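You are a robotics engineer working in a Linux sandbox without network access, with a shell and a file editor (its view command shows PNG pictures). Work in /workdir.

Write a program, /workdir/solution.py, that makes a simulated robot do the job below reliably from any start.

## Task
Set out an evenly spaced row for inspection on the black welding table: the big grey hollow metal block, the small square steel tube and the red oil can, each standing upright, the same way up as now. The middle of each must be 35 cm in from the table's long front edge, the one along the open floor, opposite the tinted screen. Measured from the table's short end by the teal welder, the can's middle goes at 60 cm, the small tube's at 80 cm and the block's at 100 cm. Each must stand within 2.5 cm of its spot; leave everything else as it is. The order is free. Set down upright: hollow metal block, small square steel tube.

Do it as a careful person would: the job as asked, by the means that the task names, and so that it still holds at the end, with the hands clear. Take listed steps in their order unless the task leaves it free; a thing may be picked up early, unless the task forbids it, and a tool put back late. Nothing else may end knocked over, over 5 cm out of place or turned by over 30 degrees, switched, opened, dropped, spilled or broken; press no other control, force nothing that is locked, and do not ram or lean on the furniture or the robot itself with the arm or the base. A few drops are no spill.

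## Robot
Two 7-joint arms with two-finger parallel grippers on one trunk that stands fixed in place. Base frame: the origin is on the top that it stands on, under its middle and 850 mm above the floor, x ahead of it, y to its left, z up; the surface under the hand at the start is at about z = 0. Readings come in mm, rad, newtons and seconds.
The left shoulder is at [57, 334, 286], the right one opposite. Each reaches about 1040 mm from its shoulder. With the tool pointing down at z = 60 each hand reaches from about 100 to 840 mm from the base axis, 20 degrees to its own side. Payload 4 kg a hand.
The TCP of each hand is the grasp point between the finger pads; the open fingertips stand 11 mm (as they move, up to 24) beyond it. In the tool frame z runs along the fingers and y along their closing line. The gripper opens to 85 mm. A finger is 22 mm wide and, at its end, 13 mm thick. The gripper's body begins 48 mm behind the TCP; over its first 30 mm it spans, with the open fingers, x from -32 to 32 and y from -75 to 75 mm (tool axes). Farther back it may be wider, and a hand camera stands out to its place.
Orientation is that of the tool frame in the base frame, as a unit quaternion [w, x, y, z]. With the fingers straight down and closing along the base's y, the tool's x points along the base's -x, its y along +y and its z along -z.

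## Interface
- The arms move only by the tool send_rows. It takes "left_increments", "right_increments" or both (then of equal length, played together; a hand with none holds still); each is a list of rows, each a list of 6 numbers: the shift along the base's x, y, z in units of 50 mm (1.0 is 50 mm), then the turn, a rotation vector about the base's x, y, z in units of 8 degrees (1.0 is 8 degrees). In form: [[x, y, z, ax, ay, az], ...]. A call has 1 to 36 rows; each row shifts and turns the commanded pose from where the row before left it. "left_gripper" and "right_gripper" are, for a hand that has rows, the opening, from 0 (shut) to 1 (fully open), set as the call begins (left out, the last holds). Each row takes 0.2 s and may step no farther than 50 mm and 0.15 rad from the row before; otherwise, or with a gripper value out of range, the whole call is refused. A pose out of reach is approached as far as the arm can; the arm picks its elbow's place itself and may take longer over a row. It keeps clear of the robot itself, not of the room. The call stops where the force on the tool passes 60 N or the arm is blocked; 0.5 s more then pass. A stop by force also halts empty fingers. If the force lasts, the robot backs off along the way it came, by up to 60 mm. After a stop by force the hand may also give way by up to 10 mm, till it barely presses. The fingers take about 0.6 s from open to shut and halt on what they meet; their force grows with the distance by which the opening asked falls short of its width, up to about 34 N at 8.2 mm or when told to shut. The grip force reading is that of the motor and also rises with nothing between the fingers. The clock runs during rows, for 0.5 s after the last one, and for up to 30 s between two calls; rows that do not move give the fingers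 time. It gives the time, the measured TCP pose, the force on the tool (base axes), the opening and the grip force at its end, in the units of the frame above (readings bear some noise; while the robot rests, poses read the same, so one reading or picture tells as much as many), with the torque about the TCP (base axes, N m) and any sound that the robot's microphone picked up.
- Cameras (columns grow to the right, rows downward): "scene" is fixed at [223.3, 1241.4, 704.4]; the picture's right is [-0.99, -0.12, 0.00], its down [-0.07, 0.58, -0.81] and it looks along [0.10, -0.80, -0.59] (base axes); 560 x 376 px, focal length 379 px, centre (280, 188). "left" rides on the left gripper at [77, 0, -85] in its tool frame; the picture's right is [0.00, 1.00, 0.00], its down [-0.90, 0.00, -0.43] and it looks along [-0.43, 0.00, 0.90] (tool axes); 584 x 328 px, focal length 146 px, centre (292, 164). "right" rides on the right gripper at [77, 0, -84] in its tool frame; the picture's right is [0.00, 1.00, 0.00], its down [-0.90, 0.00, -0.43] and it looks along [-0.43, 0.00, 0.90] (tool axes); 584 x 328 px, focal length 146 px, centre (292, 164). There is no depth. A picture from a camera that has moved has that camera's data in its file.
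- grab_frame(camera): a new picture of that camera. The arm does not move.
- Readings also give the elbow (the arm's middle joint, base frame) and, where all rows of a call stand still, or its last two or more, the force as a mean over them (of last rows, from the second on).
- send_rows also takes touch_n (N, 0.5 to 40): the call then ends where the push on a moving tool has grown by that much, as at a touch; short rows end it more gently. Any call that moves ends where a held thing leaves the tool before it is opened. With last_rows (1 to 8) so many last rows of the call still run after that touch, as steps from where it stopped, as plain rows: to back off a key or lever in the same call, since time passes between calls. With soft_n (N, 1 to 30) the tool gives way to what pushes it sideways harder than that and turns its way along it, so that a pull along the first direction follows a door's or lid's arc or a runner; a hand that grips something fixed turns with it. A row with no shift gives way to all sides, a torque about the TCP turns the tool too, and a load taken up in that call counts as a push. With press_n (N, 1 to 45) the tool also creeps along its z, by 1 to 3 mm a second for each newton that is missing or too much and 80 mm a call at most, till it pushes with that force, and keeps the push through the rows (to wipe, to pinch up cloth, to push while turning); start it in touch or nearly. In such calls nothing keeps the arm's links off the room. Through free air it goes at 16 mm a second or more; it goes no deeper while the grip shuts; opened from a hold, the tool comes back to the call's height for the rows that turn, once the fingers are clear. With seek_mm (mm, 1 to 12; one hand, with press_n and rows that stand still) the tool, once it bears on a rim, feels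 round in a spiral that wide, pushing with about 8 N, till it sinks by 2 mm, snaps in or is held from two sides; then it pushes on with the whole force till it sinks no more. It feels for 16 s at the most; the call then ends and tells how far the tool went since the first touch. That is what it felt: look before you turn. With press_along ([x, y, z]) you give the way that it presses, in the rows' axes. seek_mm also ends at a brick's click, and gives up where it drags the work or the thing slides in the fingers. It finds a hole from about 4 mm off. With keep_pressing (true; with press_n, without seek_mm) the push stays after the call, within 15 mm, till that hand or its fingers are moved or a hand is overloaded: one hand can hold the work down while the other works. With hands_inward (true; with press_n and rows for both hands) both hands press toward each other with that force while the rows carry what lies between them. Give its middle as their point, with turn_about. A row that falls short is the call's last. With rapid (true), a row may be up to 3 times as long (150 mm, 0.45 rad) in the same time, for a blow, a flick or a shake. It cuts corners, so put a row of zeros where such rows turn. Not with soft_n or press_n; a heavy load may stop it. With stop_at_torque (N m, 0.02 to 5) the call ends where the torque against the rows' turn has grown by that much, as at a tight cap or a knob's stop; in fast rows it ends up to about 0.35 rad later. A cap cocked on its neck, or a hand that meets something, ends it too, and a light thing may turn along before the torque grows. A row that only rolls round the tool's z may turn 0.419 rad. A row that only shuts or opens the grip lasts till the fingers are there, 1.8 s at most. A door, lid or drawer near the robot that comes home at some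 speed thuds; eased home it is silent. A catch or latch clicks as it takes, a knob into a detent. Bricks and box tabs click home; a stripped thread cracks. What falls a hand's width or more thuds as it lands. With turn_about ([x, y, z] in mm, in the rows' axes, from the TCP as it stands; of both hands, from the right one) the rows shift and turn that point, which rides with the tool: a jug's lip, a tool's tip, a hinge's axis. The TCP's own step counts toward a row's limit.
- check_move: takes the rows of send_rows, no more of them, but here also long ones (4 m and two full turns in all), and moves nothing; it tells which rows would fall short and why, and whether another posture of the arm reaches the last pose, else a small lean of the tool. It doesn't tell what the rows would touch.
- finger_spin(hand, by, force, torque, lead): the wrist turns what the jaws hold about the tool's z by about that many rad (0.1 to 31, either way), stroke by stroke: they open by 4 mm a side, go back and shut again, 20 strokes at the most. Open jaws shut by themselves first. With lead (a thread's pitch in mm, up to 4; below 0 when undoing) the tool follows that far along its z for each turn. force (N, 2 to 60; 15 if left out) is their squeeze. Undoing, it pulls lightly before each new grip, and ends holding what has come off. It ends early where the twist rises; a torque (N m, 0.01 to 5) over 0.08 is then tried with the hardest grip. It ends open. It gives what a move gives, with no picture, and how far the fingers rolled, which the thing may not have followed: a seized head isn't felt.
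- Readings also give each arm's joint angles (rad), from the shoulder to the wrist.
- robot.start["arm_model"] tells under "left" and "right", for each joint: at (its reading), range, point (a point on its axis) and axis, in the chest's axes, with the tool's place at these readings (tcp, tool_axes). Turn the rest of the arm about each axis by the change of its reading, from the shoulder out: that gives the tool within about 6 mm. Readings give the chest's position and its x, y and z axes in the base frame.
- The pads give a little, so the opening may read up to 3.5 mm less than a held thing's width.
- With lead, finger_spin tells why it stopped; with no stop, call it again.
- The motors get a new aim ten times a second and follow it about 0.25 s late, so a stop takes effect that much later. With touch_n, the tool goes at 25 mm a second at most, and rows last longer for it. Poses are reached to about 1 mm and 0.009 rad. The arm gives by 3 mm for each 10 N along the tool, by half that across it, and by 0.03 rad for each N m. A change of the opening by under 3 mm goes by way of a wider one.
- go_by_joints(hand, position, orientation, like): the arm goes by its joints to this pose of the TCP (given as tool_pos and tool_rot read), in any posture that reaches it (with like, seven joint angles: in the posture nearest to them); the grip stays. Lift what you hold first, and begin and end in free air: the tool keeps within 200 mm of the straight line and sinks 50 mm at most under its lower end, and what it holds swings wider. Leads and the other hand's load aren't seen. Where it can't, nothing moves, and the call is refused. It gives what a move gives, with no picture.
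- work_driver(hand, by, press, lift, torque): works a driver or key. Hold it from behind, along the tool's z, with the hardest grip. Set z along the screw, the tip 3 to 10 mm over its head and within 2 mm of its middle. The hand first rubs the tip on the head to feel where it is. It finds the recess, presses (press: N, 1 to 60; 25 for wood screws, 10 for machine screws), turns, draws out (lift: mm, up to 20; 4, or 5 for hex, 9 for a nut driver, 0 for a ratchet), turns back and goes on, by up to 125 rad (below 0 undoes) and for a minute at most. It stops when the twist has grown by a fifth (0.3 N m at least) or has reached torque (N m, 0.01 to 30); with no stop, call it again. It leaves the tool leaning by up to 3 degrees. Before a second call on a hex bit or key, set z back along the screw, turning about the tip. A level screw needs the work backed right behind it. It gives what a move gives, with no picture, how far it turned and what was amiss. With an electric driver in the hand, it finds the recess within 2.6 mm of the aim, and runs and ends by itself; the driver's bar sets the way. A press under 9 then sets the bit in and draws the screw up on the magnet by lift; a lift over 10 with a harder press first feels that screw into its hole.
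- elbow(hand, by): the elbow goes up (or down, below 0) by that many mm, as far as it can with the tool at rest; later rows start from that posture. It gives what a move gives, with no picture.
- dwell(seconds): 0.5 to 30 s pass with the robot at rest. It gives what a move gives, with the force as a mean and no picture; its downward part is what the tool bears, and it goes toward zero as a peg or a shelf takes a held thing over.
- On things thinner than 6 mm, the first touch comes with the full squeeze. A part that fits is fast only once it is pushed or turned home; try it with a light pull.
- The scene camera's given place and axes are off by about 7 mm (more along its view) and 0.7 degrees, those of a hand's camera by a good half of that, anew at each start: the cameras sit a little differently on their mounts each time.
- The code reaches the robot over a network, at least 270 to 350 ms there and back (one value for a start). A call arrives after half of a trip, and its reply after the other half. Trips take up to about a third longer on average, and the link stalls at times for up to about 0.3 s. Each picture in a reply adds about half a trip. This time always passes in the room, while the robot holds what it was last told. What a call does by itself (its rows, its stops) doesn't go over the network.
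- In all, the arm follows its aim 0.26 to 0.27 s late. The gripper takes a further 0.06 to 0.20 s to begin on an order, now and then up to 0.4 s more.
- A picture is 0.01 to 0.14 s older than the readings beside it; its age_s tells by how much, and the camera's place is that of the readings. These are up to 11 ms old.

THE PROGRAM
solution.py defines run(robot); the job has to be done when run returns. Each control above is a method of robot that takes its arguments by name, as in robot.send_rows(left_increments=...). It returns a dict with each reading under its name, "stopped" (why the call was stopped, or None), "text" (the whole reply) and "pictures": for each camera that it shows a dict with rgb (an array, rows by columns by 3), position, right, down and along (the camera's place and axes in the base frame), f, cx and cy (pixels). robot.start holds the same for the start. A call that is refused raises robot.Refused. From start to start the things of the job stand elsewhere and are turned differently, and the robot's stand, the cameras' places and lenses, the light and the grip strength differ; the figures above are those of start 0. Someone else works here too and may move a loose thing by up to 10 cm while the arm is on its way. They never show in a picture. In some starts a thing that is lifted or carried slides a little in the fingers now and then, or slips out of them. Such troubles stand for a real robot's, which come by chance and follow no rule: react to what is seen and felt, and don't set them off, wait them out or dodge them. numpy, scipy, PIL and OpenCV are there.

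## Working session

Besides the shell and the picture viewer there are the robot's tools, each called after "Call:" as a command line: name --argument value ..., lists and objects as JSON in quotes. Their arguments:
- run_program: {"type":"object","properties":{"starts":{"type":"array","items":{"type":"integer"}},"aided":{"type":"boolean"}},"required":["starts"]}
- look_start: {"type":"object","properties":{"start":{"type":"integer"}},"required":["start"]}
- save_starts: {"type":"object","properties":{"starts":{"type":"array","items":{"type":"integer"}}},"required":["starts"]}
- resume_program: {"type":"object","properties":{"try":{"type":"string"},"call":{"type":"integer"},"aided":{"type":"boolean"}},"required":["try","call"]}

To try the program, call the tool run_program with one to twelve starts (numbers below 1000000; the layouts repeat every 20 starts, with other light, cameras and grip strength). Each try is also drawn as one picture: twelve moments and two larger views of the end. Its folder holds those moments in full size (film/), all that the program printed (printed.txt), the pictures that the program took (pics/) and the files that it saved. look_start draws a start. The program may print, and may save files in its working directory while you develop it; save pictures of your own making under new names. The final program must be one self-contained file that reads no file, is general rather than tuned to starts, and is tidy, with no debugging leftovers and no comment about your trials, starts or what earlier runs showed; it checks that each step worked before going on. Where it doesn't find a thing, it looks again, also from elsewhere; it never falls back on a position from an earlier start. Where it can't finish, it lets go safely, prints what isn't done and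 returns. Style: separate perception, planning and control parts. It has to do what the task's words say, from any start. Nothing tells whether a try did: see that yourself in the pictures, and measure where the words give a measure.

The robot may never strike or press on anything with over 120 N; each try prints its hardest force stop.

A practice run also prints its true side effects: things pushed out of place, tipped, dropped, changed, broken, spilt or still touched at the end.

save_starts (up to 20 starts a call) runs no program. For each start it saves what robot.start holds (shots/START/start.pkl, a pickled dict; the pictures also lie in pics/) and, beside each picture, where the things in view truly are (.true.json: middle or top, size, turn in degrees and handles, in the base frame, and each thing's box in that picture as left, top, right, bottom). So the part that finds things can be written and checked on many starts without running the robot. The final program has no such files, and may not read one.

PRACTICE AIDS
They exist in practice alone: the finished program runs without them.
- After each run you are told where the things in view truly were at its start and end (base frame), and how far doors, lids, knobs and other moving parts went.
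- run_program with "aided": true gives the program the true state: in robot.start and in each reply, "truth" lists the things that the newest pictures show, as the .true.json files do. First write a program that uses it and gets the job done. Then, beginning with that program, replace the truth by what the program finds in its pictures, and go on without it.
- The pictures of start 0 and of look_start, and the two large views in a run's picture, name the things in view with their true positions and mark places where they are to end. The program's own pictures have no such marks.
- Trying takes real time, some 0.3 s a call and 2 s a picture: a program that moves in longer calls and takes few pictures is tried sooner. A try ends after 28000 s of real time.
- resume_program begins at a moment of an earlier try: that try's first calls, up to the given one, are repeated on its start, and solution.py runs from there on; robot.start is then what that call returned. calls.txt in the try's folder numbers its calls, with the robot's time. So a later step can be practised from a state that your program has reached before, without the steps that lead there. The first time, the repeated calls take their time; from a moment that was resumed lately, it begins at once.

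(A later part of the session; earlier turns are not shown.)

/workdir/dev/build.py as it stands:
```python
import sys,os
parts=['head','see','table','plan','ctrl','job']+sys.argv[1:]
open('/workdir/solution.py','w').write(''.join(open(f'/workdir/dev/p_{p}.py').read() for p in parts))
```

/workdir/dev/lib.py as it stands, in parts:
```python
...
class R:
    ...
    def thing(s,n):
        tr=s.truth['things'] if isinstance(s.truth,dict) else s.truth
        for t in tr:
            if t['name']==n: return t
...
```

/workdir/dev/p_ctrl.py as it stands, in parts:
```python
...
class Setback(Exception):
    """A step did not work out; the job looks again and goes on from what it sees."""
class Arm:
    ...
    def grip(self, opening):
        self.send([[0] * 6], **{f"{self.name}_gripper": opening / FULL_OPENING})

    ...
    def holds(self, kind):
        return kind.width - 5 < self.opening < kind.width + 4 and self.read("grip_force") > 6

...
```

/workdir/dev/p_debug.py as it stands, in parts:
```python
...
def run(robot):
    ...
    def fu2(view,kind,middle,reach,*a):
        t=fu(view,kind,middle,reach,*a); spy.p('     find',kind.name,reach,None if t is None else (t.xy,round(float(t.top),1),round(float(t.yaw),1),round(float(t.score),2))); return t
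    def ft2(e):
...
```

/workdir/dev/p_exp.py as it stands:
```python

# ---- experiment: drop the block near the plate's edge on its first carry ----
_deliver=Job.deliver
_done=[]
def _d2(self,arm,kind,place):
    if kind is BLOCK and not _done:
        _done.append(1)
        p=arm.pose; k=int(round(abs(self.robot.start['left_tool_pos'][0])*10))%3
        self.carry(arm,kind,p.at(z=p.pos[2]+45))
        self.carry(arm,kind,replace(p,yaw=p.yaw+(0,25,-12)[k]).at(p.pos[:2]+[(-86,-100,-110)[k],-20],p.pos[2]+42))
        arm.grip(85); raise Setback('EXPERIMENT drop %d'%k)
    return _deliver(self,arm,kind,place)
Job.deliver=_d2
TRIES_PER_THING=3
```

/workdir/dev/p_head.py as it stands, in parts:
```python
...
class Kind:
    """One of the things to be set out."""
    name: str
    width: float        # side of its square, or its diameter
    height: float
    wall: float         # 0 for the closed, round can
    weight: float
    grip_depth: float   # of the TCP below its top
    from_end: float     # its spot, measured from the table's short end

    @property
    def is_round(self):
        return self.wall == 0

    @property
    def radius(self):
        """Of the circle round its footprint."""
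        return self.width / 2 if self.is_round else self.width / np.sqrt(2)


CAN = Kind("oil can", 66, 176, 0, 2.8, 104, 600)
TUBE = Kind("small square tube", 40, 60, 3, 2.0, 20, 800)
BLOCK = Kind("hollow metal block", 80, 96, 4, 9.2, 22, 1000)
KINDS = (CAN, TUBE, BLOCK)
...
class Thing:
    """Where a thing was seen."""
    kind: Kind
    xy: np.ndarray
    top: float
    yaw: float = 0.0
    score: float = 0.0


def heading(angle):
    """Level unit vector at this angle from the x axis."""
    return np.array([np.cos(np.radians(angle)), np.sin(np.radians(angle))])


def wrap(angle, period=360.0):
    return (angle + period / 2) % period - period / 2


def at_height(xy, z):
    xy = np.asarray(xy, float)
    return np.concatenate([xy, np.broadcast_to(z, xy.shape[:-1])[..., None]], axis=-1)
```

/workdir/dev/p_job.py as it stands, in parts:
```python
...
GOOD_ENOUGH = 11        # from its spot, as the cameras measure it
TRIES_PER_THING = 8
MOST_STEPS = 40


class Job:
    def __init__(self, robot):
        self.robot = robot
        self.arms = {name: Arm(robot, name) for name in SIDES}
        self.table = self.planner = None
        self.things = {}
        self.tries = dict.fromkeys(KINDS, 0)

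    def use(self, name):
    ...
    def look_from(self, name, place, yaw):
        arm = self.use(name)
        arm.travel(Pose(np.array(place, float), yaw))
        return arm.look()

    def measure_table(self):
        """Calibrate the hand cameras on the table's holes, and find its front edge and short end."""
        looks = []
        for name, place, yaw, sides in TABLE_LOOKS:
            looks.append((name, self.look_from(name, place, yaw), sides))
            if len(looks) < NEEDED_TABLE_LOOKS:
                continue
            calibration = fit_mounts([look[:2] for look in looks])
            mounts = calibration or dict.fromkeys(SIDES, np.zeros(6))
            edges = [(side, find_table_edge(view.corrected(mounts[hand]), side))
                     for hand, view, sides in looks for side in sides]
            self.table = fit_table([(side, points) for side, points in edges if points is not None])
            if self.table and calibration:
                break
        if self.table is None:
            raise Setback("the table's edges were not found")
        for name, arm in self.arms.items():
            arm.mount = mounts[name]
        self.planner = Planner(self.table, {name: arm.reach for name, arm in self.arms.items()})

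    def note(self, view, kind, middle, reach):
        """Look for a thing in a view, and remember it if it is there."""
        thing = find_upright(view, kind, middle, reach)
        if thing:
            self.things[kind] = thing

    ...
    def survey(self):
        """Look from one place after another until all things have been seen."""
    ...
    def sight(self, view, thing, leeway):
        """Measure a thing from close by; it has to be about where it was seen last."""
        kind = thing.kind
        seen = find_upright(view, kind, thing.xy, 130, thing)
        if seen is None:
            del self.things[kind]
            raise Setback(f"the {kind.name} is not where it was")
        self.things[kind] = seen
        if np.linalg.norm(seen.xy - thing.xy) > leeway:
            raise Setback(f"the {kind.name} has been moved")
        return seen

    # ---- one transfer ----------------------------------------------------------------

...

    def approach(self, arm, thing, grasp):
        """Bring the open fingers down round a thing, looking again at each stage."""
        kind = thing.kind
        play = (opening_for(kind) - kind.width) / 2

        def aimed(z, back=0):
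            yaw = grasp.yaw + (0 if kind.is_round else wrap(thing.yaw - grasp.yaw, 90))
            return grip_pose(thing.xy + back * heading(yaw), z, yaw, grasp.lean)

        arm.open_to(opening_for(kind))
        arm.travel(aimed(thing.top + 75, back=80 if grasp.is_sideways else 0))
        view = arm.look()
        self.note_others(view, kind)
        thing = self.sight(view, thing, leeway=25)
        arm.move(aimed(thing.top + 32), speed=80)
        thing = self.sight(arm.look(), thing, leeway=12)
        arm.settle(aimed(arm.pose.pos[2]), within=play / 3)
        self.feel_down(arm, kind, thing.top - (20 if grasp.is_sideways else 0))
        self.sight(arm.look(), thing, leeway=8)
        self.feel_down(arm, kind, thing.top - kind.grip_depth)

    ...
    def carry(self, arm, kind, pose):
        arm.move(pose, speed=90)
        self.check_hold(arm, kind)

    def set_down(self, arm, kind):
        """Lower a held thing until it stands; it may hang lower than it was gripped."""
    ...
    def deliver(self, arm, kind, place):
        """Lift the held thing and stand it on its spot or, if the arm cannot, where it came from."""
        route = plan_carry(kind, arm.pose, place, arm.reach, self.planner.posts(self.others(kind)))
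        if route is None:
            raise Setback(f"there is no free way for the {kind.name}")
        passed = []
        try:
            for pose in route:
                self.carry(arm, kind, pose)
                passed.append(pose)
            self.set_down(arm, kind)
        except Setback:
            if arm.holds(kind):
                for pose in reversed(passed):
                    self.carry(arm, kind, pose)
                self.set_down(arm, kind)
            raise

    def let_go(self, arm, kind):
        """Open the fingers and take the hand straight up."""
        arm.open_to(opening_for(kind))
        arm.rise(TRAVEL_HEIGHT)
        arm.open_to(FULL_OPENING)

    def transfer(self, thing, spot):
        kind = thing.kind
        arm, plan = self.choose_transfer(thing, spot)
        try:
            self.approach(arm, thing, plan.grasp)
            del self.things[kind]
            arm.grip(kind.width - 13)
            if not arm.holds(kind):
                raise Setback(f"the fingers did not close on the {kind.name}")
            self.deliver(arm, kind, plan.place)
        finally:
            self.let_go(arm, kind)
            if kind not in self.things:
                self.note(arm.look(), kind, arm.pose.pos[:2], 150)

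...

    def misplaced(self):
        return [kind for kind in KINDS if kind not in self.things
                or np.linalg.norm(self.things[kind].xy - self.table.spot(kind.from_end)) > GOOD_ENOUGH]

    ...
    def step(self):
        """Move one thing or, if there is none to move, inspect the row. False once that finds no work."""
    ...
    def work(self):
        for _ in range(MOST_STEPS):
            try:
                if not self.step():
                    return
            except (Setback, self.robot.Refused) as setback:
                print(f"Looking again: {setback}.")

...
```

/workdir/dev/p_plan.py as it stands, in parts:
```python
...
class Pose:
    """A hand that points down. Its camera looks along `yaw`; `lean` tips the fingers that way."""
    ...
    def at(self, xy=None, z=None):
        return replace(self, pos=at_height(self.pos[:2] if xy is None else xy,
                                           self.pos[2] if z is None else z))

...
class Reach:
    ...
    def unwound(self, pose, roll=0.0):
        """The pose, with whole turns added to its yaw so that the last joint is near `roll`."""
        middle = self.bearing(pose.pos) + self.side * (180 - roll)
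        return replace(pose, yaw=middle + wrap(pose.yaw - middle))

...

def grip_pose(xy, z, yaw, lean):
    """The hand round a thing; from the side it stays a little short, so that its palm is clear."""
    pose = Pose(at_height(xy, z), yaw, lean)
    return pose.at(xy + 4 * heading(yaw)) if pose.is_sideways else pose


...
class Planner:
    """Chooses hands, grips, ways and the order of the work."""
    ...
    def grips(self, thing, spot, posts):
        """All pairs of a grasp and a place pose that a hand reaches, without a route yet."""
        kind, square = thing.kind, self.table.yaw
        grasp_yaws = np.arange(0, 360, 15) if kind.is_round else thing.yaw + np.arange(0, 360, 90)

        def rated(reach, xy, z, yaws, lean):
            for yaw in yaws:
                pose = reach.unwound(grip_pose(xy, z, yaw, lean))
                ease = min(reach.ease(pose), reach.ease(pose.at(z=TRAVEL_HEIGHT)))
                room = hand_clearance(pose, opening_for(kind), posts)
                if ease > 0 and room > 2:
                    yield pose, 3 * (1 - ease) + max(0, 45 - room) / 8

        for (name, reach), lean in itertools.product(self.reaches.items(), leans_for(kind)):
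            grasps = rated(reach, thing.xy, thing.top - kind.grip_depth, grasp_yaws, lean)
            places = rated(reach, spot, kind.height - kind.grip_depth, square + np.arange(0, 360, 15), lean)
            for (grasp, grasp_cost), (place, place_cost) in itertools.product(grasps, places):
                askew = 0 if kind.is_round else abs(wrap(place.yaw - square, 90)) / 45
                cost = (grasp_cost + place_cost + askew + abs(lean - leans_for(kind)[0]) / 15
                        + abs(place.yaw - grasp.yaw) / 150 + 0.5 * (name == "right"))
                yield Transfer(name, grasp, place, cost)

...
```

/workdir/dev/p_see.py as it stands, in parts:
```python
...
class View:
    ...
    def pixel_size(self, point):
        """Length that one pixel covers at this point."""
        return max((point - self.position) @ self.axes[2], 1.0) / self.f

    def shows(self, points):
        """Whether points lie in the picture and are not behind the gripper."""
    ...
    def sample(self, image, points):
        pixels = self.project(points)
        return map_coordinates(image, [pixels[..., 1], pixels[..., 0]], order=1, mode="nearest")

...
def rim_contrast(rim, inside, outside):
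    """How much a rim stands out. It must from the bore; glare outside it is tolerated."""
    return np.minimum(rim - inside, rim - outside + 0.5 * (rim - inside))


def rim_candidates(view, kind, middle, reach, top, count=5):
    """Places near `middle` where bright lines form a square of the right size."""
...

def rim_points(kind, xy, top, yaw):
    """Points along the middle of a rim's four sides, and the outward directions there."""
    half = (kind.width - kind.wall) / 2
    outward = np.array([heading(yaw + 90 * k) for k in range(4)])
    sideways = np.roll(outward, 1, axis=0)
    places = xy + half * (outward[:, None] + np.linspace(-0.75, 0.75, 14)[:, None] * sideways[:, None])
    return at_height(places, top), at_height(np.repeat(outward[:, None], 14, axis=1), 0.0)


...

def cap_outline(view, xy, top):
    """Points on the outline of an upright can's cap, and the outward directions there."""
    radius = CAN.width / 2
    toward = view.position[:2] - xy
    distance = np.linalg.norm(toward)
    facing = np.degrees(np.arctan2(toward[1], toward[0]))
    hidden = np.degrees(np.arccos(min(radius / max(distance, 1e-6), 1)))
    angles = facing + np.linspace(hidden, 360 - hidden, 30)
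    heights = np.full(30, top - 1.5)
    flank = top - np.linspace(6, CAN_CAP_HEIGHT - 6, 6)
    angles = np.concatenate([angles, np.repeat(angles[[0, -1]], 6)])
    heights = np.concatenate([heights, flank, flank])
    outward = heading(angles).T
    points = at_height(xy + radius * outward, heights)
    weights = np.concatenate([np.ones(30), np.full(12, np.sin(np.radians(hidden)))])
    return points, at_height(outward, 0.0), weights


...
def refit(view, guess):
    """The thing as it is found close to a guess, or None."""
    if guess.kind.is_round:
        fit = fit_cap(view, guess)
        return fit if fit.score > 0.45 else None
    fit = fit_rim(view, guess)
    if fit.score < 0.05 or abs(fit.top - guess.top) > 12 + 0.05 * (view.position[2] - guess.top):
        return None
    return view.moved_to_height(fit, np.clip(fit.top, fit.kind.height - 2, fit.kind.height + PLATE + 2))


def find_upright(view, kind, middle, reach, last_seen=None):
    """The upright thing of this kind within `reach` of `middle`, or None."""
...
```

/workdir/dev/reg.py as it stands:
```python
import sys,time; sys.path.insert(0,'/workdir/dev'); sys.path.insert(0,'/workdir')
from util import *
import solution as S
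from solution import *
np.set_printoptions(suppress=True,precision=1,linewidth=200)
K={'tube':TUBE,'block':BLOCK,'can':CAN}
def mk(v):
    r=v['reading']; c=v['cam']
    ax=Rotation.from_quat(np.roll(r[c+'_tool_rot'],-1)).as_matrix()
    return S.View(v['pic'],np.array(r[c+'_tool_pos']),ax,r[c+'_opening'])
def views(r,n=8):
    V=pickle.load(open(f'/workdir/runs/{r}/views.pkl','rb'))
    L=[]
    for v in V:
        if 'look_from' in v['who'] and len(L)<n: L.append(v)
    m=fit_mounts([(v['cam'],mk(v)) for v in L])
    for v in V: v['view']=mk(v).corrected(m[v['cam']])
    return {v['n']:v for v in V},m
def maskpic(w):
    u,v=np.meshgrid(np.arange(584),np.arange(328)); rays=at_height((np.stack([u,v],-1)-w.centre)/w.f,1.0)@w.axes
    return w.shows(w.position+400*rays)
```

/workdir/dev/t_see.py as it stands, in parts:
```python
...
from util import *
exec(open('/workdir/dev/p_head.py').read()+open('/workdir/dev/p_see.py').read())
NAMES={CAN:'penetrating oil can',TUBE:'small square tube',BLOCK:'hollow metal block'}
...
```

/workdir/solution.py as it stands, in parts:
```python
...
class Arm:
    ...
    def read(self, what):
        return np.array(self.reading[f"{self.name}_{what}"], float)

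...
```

View /workdir/dev/a.png

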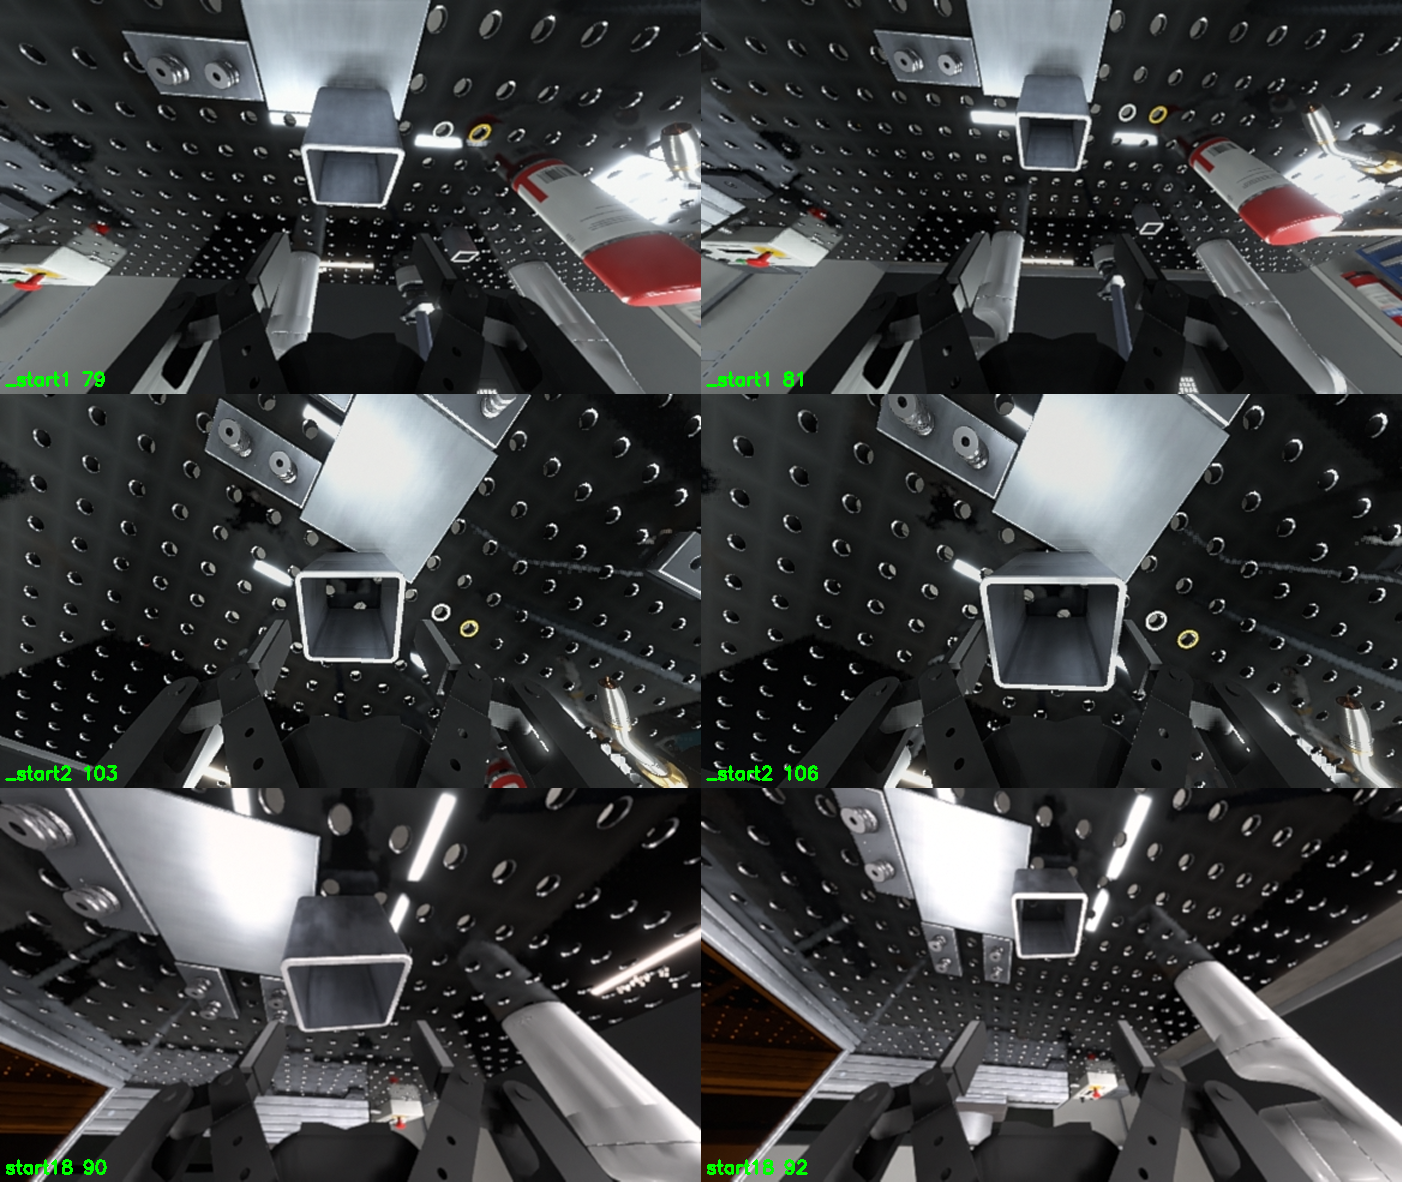

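```bash
cd /workdir && cp solution.py dev/exp_011.py && python3 - <<'EOF'
import re
def sub(f,a,b):
    s=open(f).read(); assert s.count(a)==1,(f,a,s.count(a)); open(f,'w').write(s.replace(a,b))
H='dev/p_head.py'; S='dev/p_see.py'; P='dev/p_plan.py'; J='dev/p_job.py'
sub(H,"    weight: float\n","")
sub(H,'66, 176, 0, 2.8, 104, 600','66, 176, 0, 104, 600'); sub(H,'40, 60, 3, 2.0, 20, 800','40, 60, 3, 20, 800'); sub(H,'80, 96, 4, 9.2, 22, 1000','80, 96, 4, 22, 1000')
sub(H,'''    kind: Kind
    xy: np.ndarray
    top: float
    yaw: float = 0.0
    score: float = 0.0
''','''    kind: Kind
    xy: np.ndarray      # the middle of its top
    top: float
    yaw: float = 0.0
    score: float = 0.0
    tilt: tuple = (0.0, 0.0)    # toward x and y, as when it stands half on the base plate

    def tilt_toward(self, angle):
        return heading(angle) @ self.tilt

    def middle_at(self, depth):
        """Where its axis is, this far below its top."""
        return self.xy - depth * np.radians(self.tilt)
''')
s=open(S).read()
a=s.index('def rim_points('); b=s.index('def cap_outline(')
s=s[:a]+'''def rim_points(thing):
    """Points along the middle of a rim's four sides, and the outward directions there."""
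    half = (thing.kind.width - thing.kind.wall) / 2
    tipping = Rotation.from_rotvec([-thing.tilt[1], thing.tilt[0], 0], degrees=True)
    outward = tipping.apply(at_height(heading(thing.yaw + np.arange(0, 360, 90)).T, 0.0))[:, None]
    sideways = np.linspace(-0.75, 0.75, 14)[:, None] * np.roll(outward, 1, axis=0)
    return at_height(thing.xy, thing.top) + half * (outward + sideways), outward


def fit_rim(view, guess, tilted=False):
    """Refine a rim's place, height, turn and perhaps tilt, and score it by its weaker stretches."""
    kind = guess.kind
    pixel = view.pixel_size(at_height(guess.xy, guess.top))
    aside = kind.wall / 2 + 2 * pixel
    bands = np.array([-aside, -kind.wall / 3, 0, kind.wall / 3, aside])[:, None, None, None]
    if view.shows(rim_points(guess)[0]).mean(axis=1).min() < 0.3:
        return replace(guess, score=0.0)
    sight = (guess.xy - view.position[:2]) / (guess.top - view.position[2])

    def changed(change):
        rise = 2 * change[2]
        return Thing(kind, guess.xy + change[:2] + rise * sight, guess.top + rise,
                     wrap(guess.yaw + change[3] * 60 / kind.width, 90),
                     tilt=tuple(guess.tilt + 2 * change[4:]) if tilted else (0.0, 0.0))

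    def levels(change, image):
        points, outward = rim_points(replace(changed(change), yaw=guess.yaw + change[3] * 60 / kind.width))
        across = view.sample(image, points + bands * outward)
        return across[1:4].mean(axis=0), across[0], across[4], points

    def cost(change, image, seen):
        rim, inside, outside, _ = levels(change, image)
        return -(rim - 0.5 * (inside + outside))[seen].mean()

    change = np.zeros(6 if tilted else 4)
    blurred = cv2.GaussianBlur(view.grey, (0, 0), max(1.2, 1.3 / pixel))
    for image, spread in ((blurred, 2.0), (view.grey, 0.7)):
        seen = view.shows(levels(change, image)[3])
        if not seen.any():
            return replace(guess, score=0.0)
        simplex = change + spread * np.eye(len(change) + 1, len(change), -1)
        change = minimize(cost, change, (image, seen), "Nelder-Mead",
                          options=dict(initial_simplex=simplex, xatol=0.05, fatol=1e-4)).x
    rim, inside, outside, _ = levels(change, view.grey)
    return replace(changed(change), score=np.quantile(rim_contrast(rim, inside, outside)[seen], 0.15))


'''+s[b:]
s=s.replace('''                     wrap(guess.yaw + change[3] * 60 / kind.width, 90),
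''','''                     guess.yaw + change[3] * 60 / kind.width,
''').replace("rim_points(replace(changed(change), yaw=guess.yaw + change[3] * 60 / kind.width))","rim_points(changed(change))")
open(S,'w').write(s)
EOF
python3 dev/build.py && cat > dev/t_tilt.py <<'EOF'
from reg import *
from multiprocessing import Pool
def one(r):
    V,m=views(r,10); out=[]; seen=set()
    for n,v in V.items():
        w=v['view']; t=v['truth'].get('block')
        if not t: continue
        xy=np.array(t['centre'][:2],float); top=t['centre'][2]+48
        if np.linalg.norm(xy-w.position[:2])>250 or w.tool_pos[2]-top<-10: continue
        key=(v['cam'],tuple((xy/15).round()),tuple((w.tool_pos/15).round()))
        if key in seen: continue
        seen.add(key)
        t0=time.time()
        res=[]
        for g in rim_candidates(w,BLOCK,xy,60,100)[:3]+[Thing(BLOCK,xy+[-3,2],100,t['yaw'])]:
            a=fit_rim(w,g); b=fit_rim(w,a,True); res.append((b.score,a,b))
        _,a,b=max(res,key=lambda q:q[0])
        out.append((r[4:],n,int(w.tool_pos[2]-top),t['tilt'],round(a.score,2),round(b.score,2),np.array(b.tilt),np.r_[a.xy-xy,a.top-top],np.r_[b.middle_at(48)-xy,b.top-top],round(time.time()-t0,1)))
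    return out
with Pool(2) as P: R=sum(P.map(one,sys.argv[1:]),[])
for q in R:
    if q[3]>1 or np.linalg.norm(q[6])>2 or q[5]>1.2*q[4]+0.02: print(*q)
L=[q for q in R if q[3]<=1]; print(len(L),'level; tilt rms',np.sqrt(np.mean([q[6]**2 for q in L],0)))
EOF
cd dev && time python3 t_tilt.py 011_start1 011_start2 011_start18 011_start6 010_start24 010_start25 010_start26 010_start31 010_start33 010_start34
```

```text
start1 66 2 0 -0.0 0.1 [ 0. -1.] [-3.1  2.1 -3.4] [ 0.2 -1.7  1.1] 0.8
start1 73 137 9 0.24 0.31 [-8.6 -1.3] [-7.   0.1 -2.8] [-0.9  0.4 -1. ] 1.7
start1 79 71 9 -0.0 0.01 [-2.5  0. ] [-0.3 -0.7  0.8] [ 0.3 -0.7  0.9] 1.1
start1 81 139 9 -0.02 0.0 [ 1.3 -0.9] [-1.2 -0.7  1.5] [-2.5 -0.1  0.6] 1.0
start1 83 237 9 0.25 0.34 [-9.6 -0.2] [-10.5   2.7  -8.3] [ 0.3 -0.7  1.2] 0.8
start1 88 67 9 0.0 0.0 [-3.  -0.2] [ 0.1 -0.7  0.6] [ 1.  -0.6  1.1] 1.2
start1 96 148 9 0.0 0.0 [0. 0.] [-3.  2. -2.] [-3.  2. -2.] 0.2
start1 114 217 9 0.12 0.19 [-11.7  -0.6] [-10.3  -2.9   9.7] [ 2.9 -0.1  0.7] 1.0
start2 25 236 0 0.18 0.18 [-1.   2.6] [-2.  -1.9  5.2] [-1.3 -5.2  8.9] 1.5
start2 95 139 5 -0.34 0.34 [-5.1 -0.1] [3.2 0.1 2.7] [-1.9 -0.1  1.5] 2.0
start2 101 73 5 0.26 0.35 [-5.2  0.3] [-4.7 -2.1 -3.2] [-0.4 -1.3 -0. ] 1.1
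start2 103 28 5 0.22 0.32 [-4.7  0. ] [-5.4 -2.1 -2.3] [-1.1 -1.3  0.2] 1.4
start2 106 -3 5 -0.13 0.27 [-5.2  0.4] [-5.4 -3.9 -4.3] [-1.1 -1.2  0.1] 1.3
start2 108 140 5 0.38 0.41 [-4.4 -0.7] [-5.1 -1.6 -3.4] [-1.2 -0.8 -1. ] 1.7
start2 123 218 5 0.12 0.2 [-10.5  -0.4] [-7.1 -2.1  8.4] [2.8 0.2 4.5] 1.1
start2 129 239 5 -0.33 0.4 [-3.9 -0. ] [4.3 3.5 1.3] [-3.5  0.6 -0.6] 1.4
start18 57 1 0 -0.0 0.0 [-0.  -3.3] [-1.3 -6.2  1.4] [-1.2 -1.1  1.7] 0.5
start18 64 139 6 0.21 0.24 [-5.3  0.2] [-5.   1.3  1.2] [-1.2  1.   1.3] 0.7
start18 69 148 6 0.0 0.0 [0. 0.] [-3.  2. -1.] [-3.  2. -1.] 0.1
start18 88 76 6 0.25 0.26 [-5.8 -0.1] [-5.6  2.9 -0.2] [-1.6  1.8  1.1] 0.5
start18 90 31 6 0.02 0.21 [-6.  -0.3] [-4.6  3.   0.4] [-1.2  2.1  1.2] 0.6
start18 92 140 6 0.34 0.33 [-5.1 -0.2] [-5.2  2.7 -1.6] [-1.5  2.   0.2] 0.8
start18 102 239 6 0.31 0.34 [-6.3 -0.2] [-9.4  3.8 -7.5] [-1.6  0.7  0.1] 0.7
start18 104 217 6 0.1 0.21 [-7.6  0.5] [-7.8 -0.2  4.5] [0.  1.  0.7] 1.5
start6 65 2 0 -0.01 -0.01 [6.6 2.2] [-3.7  0.7 -3. ] [-5.7 -6.4 -2.1] 0.6
start24 51 1 0 -0.01 -0.02 [ 0.1 -4. ] [ 0.1 -5.5  2. ] [ 0.1 -0.1  2.3] 0.6
start26 52 1 0 -0.04 0.11 [ 0.1 -0.6] [-5.7  5.1 -5. ] [-1.9 -0.4  1.1] 0.5
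start33 24 236 0 0.32 0.32 [2.  0.4] [ 1.3 -0.2  3.2] [-0.2 -0.6  3.6] 0.9
start33 35 2 0 -0.0 0.18 [-0.2 -0.7] [-2.5  4.2 -2.6] [0.8 0.1 2.1] 0.4
start33 89 223 0 0.45 0.45 [-1.1  1.8] [0.7 0.5 1.6] [ 1.8 -1.1  3. ] 1.2
start34 24 235 0 0.21 0.21 [0.7 2.3] [-0.5  0.2  3.4] [-0.8 -3.6  8.1] 1.3
103 level; tilt rms [0.8 0.8]
real	1m8.070s
user	1m56.598s
sys	0m0.702s
```

```bash
cd /workdir && python3 - <<'EOF'
def sub(f,a,b):
    s=open(f).read(); assert s.count(a)==1,(f,a,s.count(a)); open(f,'w').write(s.replace(a,b))
H='dev/p_head.py'; S='dev/p_see.py'; P='dev/p_plan.py'; J='dev/p_job.py'
sub(H,'''
    def middle_at(self, depth):
        """Where its axis is, this far below its top."""
        return self.xy - depth * np.radians(self.tilt)
''','')
sub(S,'''    fit = fit_rim(view, guess)
    if fit.score''','''    fit = fit_rim(view, guess)
    if guess.kind is BLOCK:
        tilted = fit_rim(view, guess if any(guess.tilt) else fit, tilted=True)
        angle = np.hypot(*tilted.tilt)
        if angle < 15 and tilted.score > (0.9 if angle > 3.5 else 2) * fit.score:
            fit = tilted
    if fit.score''')
sub(P,'''def grip_pose(xy, z, yaw, lean):
    """The hand round a thing; from the side it stays a little short, so that its palm is clear."""
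    pose = Pose(at_height(xy, z), yaw, lean)
    return pose.at(xy + 4 * heading(yaw)) if pose.is_sideways else pose
''','''def grip_pose(thing, yaw, lean):
    """The hand round a thing; from the side it stays a little short, so that its palm is clear."""
    pose = Pose(at_height(thing.xy, thing.top - thing.kind.grip_depth), yaw, lean - thing.tilt_toward(yaw))
    return pose.at(thing.xy + 4 * heading(yaw)) if pose.is_sideways else pose
''')
sub(P,'''        def rated(reach, xy, z, yaws, lean):
            for yaw in yaws:
                pose = reach.unwound(grip_pose(xy, z, yaw, lean))
''','''        def rated(reach, target, yaws, lean):
            for yaw in yaws:
                pose = reach.unwound(grip_pose(target, yaw, lean))
''')
sub(P,"yield pose, 3 * (1 - ease) + max(0, 45 - room) / 8","yield pose, 3 * (1 - ease) + max(0, 45 - room) / 8 + abs(target.tilt_toward(yaw + 90))")
sub(P,'''            grasps = rated(reach, thing.xy, thing.top - kind.grip_depth, grasp_yaws, lean)
            places = rated(reach, spot, kind.height - kind.grip_depth, square + np.arange(0, 360, 15), lean)
''','''            grasps = rated(reach, thing, grasp_yaws, lean)
            places = rated(reach, Thing(kind, spot, kind.height), square + np.arange(0, 360, 15), lean)
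''')
sub(J,'''        if np.linalg.norm(seen.xy - thing.xy) > leeway:
            raise Setback(f"the {kind.name} has been moved")
''','''        if np.linalg.norm(seen.xy - thing.xy) > leeway:
            raise Setback(f"the {kind.name} has been moved")
        if np.linalg.norm(np.subtract(seen.tilt, thing.tilt)) > 4.5:
            raise Setback(f"the {kind.name} leans another way than it seemed to")
''')
sub(J,'''    def approach(self, arm, thing, grasp):
        """Bring the open fingers down round a thing, looking again at each stage."""
        kind = thing.kind
''','''    def approach(self, arm, thing, plan):
        """Bring the open fingers down round a thing, looking again at each stage."""
        kind, grasp = thing.kind, plan.grasp
''')
sub(J,'''            return grip_pose(thing.xy + back * heading(yaw), z, yaw, grasp.lean)
''','''            pose = grip_pose(thing, yaw, plan.place.lean)
            return pose.at(pose.pos[:2] + back * heading(yaw), z)
''')
sub(J,'''            if arm.holds(kind):
                for pose in reversed(passed):
                    self.carry(arm, kind, pose)
                self.set_down(arm, kind)
            raise
''','''            if arm.holds(kind):
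                self.put_back(arm, kind, passed[::-1])
            raise

    def put_back(self, arm, kind, route):
        try:
            for pose in route:
                self.carry(arm, kind, pose)
        finally:
            self.set_down(arm, kind)
''')
sub(J,'''            self.approach(arm, thing, plan.grasp)
            del self.things[kind]
''','''            self.approach(arm, thing, plan)
            del self.things[kind]
            self.delivered.discard(kind)
''')
sub(J,'''            self.deliver(arm, kind, plan.place)
''','''            self.deliver(arm, kind, plan.place)
            self.delivered.add(kind)
''')
sub(J,'''        self.things = {}
        self.tries =''','''        self.things = {}
        self.delivered = set()
        self.tries =''')
sub(J,'''        self.planner = Planner(self.table, {name: arm.reach for name, arm in self.arms.items()})
''','''        self.planner = Planner(self.table, {name: arm.reach for name, arm in self.arms.items()})
        return True
''')
s=open(J).read()
s=s[:s.index('    def misplaced(self):')]+'''    def off_spot(self, kind):
        return np.linalg.norm(self.things[kind].xy - self.table.spot(kind.from_end))

    def next_move(self):
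        """A thing waits until it has been set down, not dropped, and is seen on its spot."""
        waiting = [kind for kind in KINDS if kind in self.things and self.tries[kind] < TRIES_PER_THING
                   and (kind not in self.delivered or self.off_spot(kind) > GOOD_ENOUGH)]
        return self.planner.next_move(waiting, self.things)

    def inspect(self):
        """Forget what was seen and measure each thing afresh from above its spot."""
        self.things = {}
        for kind in KINDS[::-1]:
            spot = self.table.spot(kind.from_end)
            self.note(self.look_from("left", at_height(spot + [20, 0], 320), 150), kind, spot, 120)
        self.survey()

    def advance(self):
        """Move one thing or, if there is none to move, inspect the row. True once that finds no work."""
        self.survey()
        move = self.next_move()
        if move is None:
            self.inspect()
            return self.next_move() is None
        kind, spot = move
        self.tries[kind] += 1
        self.transfer(self.things[kind], spot)
        return False

    def repeat(self, step, most):
        """Take a step again and again, also after setbacks, until it is finished."""
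        for _ in range(most):
            try:
                if step():
                    return True
            except (Setback, self.robot.Refused) as setback:
                print(f"Looking again: {setback}.")
        return False

    def report(self):
        for kind in KINDS:
            if kind in self.things:
                off = self.off_spot(kind)
                print(f"{'Done' if off < 20 else 'NOT DONE'}: the {kind.name} stands {off:.0f} mm from its spot.")
            else:
                print(f"NOT DONE: the {kind.name} was not seen standing upright.")


def run(robot):
    job = Job(robot)
    if job.repeat(job.measure_table, most=3):
        job.repeat(job.advance, most=40)
        job.report()
    else:
        print("NOT DONE: the table could not be measured, so nothing was moved.")
'''
s=s.replace("MOST_STEPS = 40\n","")
open(J,'w').write(s)
sub('dev/p_debug.py',"round(float(t.score),2)))","round(float(t.score),2),*([np.array(t.tilt)] if any(t.tilt) else [])))")
sub('dev/p_exp.py',"TRIES_PER_THING=3","TRIES_PER_THING=5")
EOF
cat dev/t_plan.py; python3 dev/build.py && cd dev && NCAL=10 python3 t_close.py 010_start24 010_start25 010_start26 010_start31 010_start33 010_start35 010_start36 010_start37
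```

```text
import sys,time; sys.path.insert(0,'/workdir/dev'); sys.path.insert(0,'/workdir')
from util import *
import solution as S
from multiprocessing import Pool
np.set_printoptions(suppress=True,precision=0)
NAMES={S.CAN:'penetrating oil can',S.TUBE:'small square tube',S.BLOCK:'hollow metal block'}
def one(a):
    s,seed=a
    st=pickle.load(open(f'/workdir/shots/{s}/start.pkl','rb'))
    class Rb: start=st
    j=S.Job(Rb); tr={}
    for c in ('scene','left','right'):
        for t in json.load(open(f'/workdir/shots/{s}/pics/000_{c}.true.json'))['things']: tr[t['name']]=t
    j.table=S.Table(np.array(tr['welding table middle']['top'][:2])-[375,1185],0)
    j.planner=S.Planner(j.table,{n:a.reach for n,a in j.arms.items()})
    j.things={k:S.Thing(k,np.array(tr[n]['centre'][:2]),tr[n]['foot_top_z'][0]+k.height,tr[n]['yaw']) for k,n in NAMES.items()}
    o=f'{s:2d}'
    if seed:
        r=np.random.default_rng(seed*100+s); k=S.KINDS[r.integers(3)]
        while True:
            xy=j.things[k].xy+S.heading(r.uniform(0,360))*r.uniform(50,100)
            if all(np.linalg.norm(xy-t.xy)>t.kind.radius+k.radius+15 for t in j.others(k)): break
        j.things[k].xy=xy; j.things[k].yaw+=r.uniform(-30,30); o+=f' {k.name[-4:]}{xy}'
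    t0=time.process_time(); n=0; worst=0
    while (m:=j.next_move()) and n<7:
        k,spot=m; th=j.things[k]; n+=1
        p=next(j.planner.transfers(th,spot,j.others(k))); r=p.route; worst=max(worst,p.cost)
        o+=f' | {th.kind.name[-4:]} {p.hand[0]} {p.grasp.yaw:4.0f}>{p.place.yaw:4.0f} l{p.grasp.lean:3d} c{p.cost:.1f} n{len(r)} z{r[0].pos[2]:3.0f}'
        j.things[th.kind]=S.Thing(th.kind,spot,th.kind.height,p.place.yaw)
    if j.misplaced(): o+=' FAIL'
    return (o+f' {time.process_time()-t0:.0f}s') if (not seed or worst>4 or n>3 or j.misplaced()) else None
seeds=[int(v) for v in sys.argv[1:]] or [0]
with Pool(os.cpu_count()) as P:
    for o in P.map(one,[(s,k) for k in seeds for s in range(20)]):
        if o: print(o)
tube -99 12 8 / 8 mean [-0.8 -1.1  1. ] rms [1.5 2.  1.4] max 4.3 scores [ 7. 17. 21. 23. 23.]
tube 12 50 8 / 8 mean [-0.9 -0.5  0.6] rms [1.7 1.6 1.2] max 3.3 scores [19. 23. 23. 24. 29.]
tube 50 100 10 / 10 mean [-0.4 -0.7 -0.7] rms [1.5 1.7 1.3] max 2.9 scores [22. 25. 29. 30. 34.]
tube 100 999 20 / 20 mean [-0.6 -0.1 -0.4] rms [1.1 1.6 2. ] max 2.5 scores [18. 19. 20. 20. 23.]
block -99 12 10 / 10 mean [-0.5 -0.4  1.9] rms [1.2 2.2 1.9] max 4.2 scores [ 7.  8. 10. 12. 12.]
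block 12 50 10 / 10 mean [-0.5 -0.1  1.9] rms [1.2 2.  1.9] max 3.5 scores [13. 16. 18. 19. 19.]
block 50 100 10 / 10 mean [-0.7  0.1  1.8] rms [1.1 1.7 1.9] max 3.0 scores [14. 17. 19. 21. 23.]
block 100 999 18 / 18 mean [-0.6  0.1  1.5] rms [1.2 1.2 1.8] max 2.6 scores [23. 26. 26. 27. 28.]
can -99 12 8 / 8 mean [-0.5 -0.8  0. ] rms [1.3 2.  0. ] max 3.1 scores [61. 63. 65. 65. 65.]
can 12 50 8 / 8 mean [-0.3 -0.7  0. ] rms [1.3 1.7 0. ] max 3.2 scores [69. 74. 75. 79. 82.]
can 50 100 16 / 16 mean [0.2 0.4 0. ] rms [1.7 2.2 0. ] max 5.0 scores [66. 67. 68. 69. 69.]
can 100 999 8 / 8 mean [-2.1 -0.1  0. ] rms [2.5 1.  0. ] max 4.0 scores [70. 71. 72. 76. 80.]
('010_start26', 87, 'l', 'can', 144, array([-4. , -0.6,  0. , 79.7]), array([-4. , -0.6, 79.7]))
('010_start33', 50, 'l', 'can', 75, array([ 3.6,  5. ,  0. , 68.6]), array([ 3.6,  5. , 68.6]))
('010_start35', 64, 'l', 'tube', 2, array([ 1.4, -4.3,  2.6, 16.8]), array([ 1.4, -4.3, 16.8]))
('010_start35', 80, 'l', 'block', 34, array([ 0.4, -3.5,  2. , 23.8]), array([ 0.4, -3.5, 23.8]))
('010_start35', 82, 'l', 'block', 2, array([ 0.5, -4.2,  2. , 12.8]), array([ 0.5, -4.2, 12.8]))
```

```bash
cd /workdir && sed -i 's/j.misplaced()/len(j.delivered)<3/g; s/        j.things\[th.kind\]=S.Thing(th.kind,spot,th.kind.height,p.place.yaw)/&; j.delivered.add(th.kind)/' dev/t_plan.py && cat > dev/p_exp.py <<'EOF'

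# ---- experiment: drop the block near the plate's edge on its first carry ----
_deliver=Job.deliver
_done=[]
def _d2(self,arm,kind,place):
    if kind is BLOCK and not _done:
        _done.append(1)
        p=arm.pose; r=np.random.default_rng(int(round(abs(self.robot.start['left_tool_pos'][0])*10)))
        dx=-r.uniform(80,112); yaw=r.uniform(-45,45); dy=r.uniform(-35,0)
        self.carry(arm,kind,p.at(z=p.pos[2]+45))
        self.carry(arm,kind,replace(p,yaw=p.yaw+yaw).at(p.pos[:2]+[dx,dy],p.pos[2]+42))
        arm.grip(85); raise Setback('EXPERIMENT drop %d %d %d'%(dx,dy,yaw))
    return _deliver(self,arm,kind,place)
Job.deliver=_d2
TRIES_PER_THING=5
EOF
python3 dev/build.py exp debug
```

```text
(no output)
```

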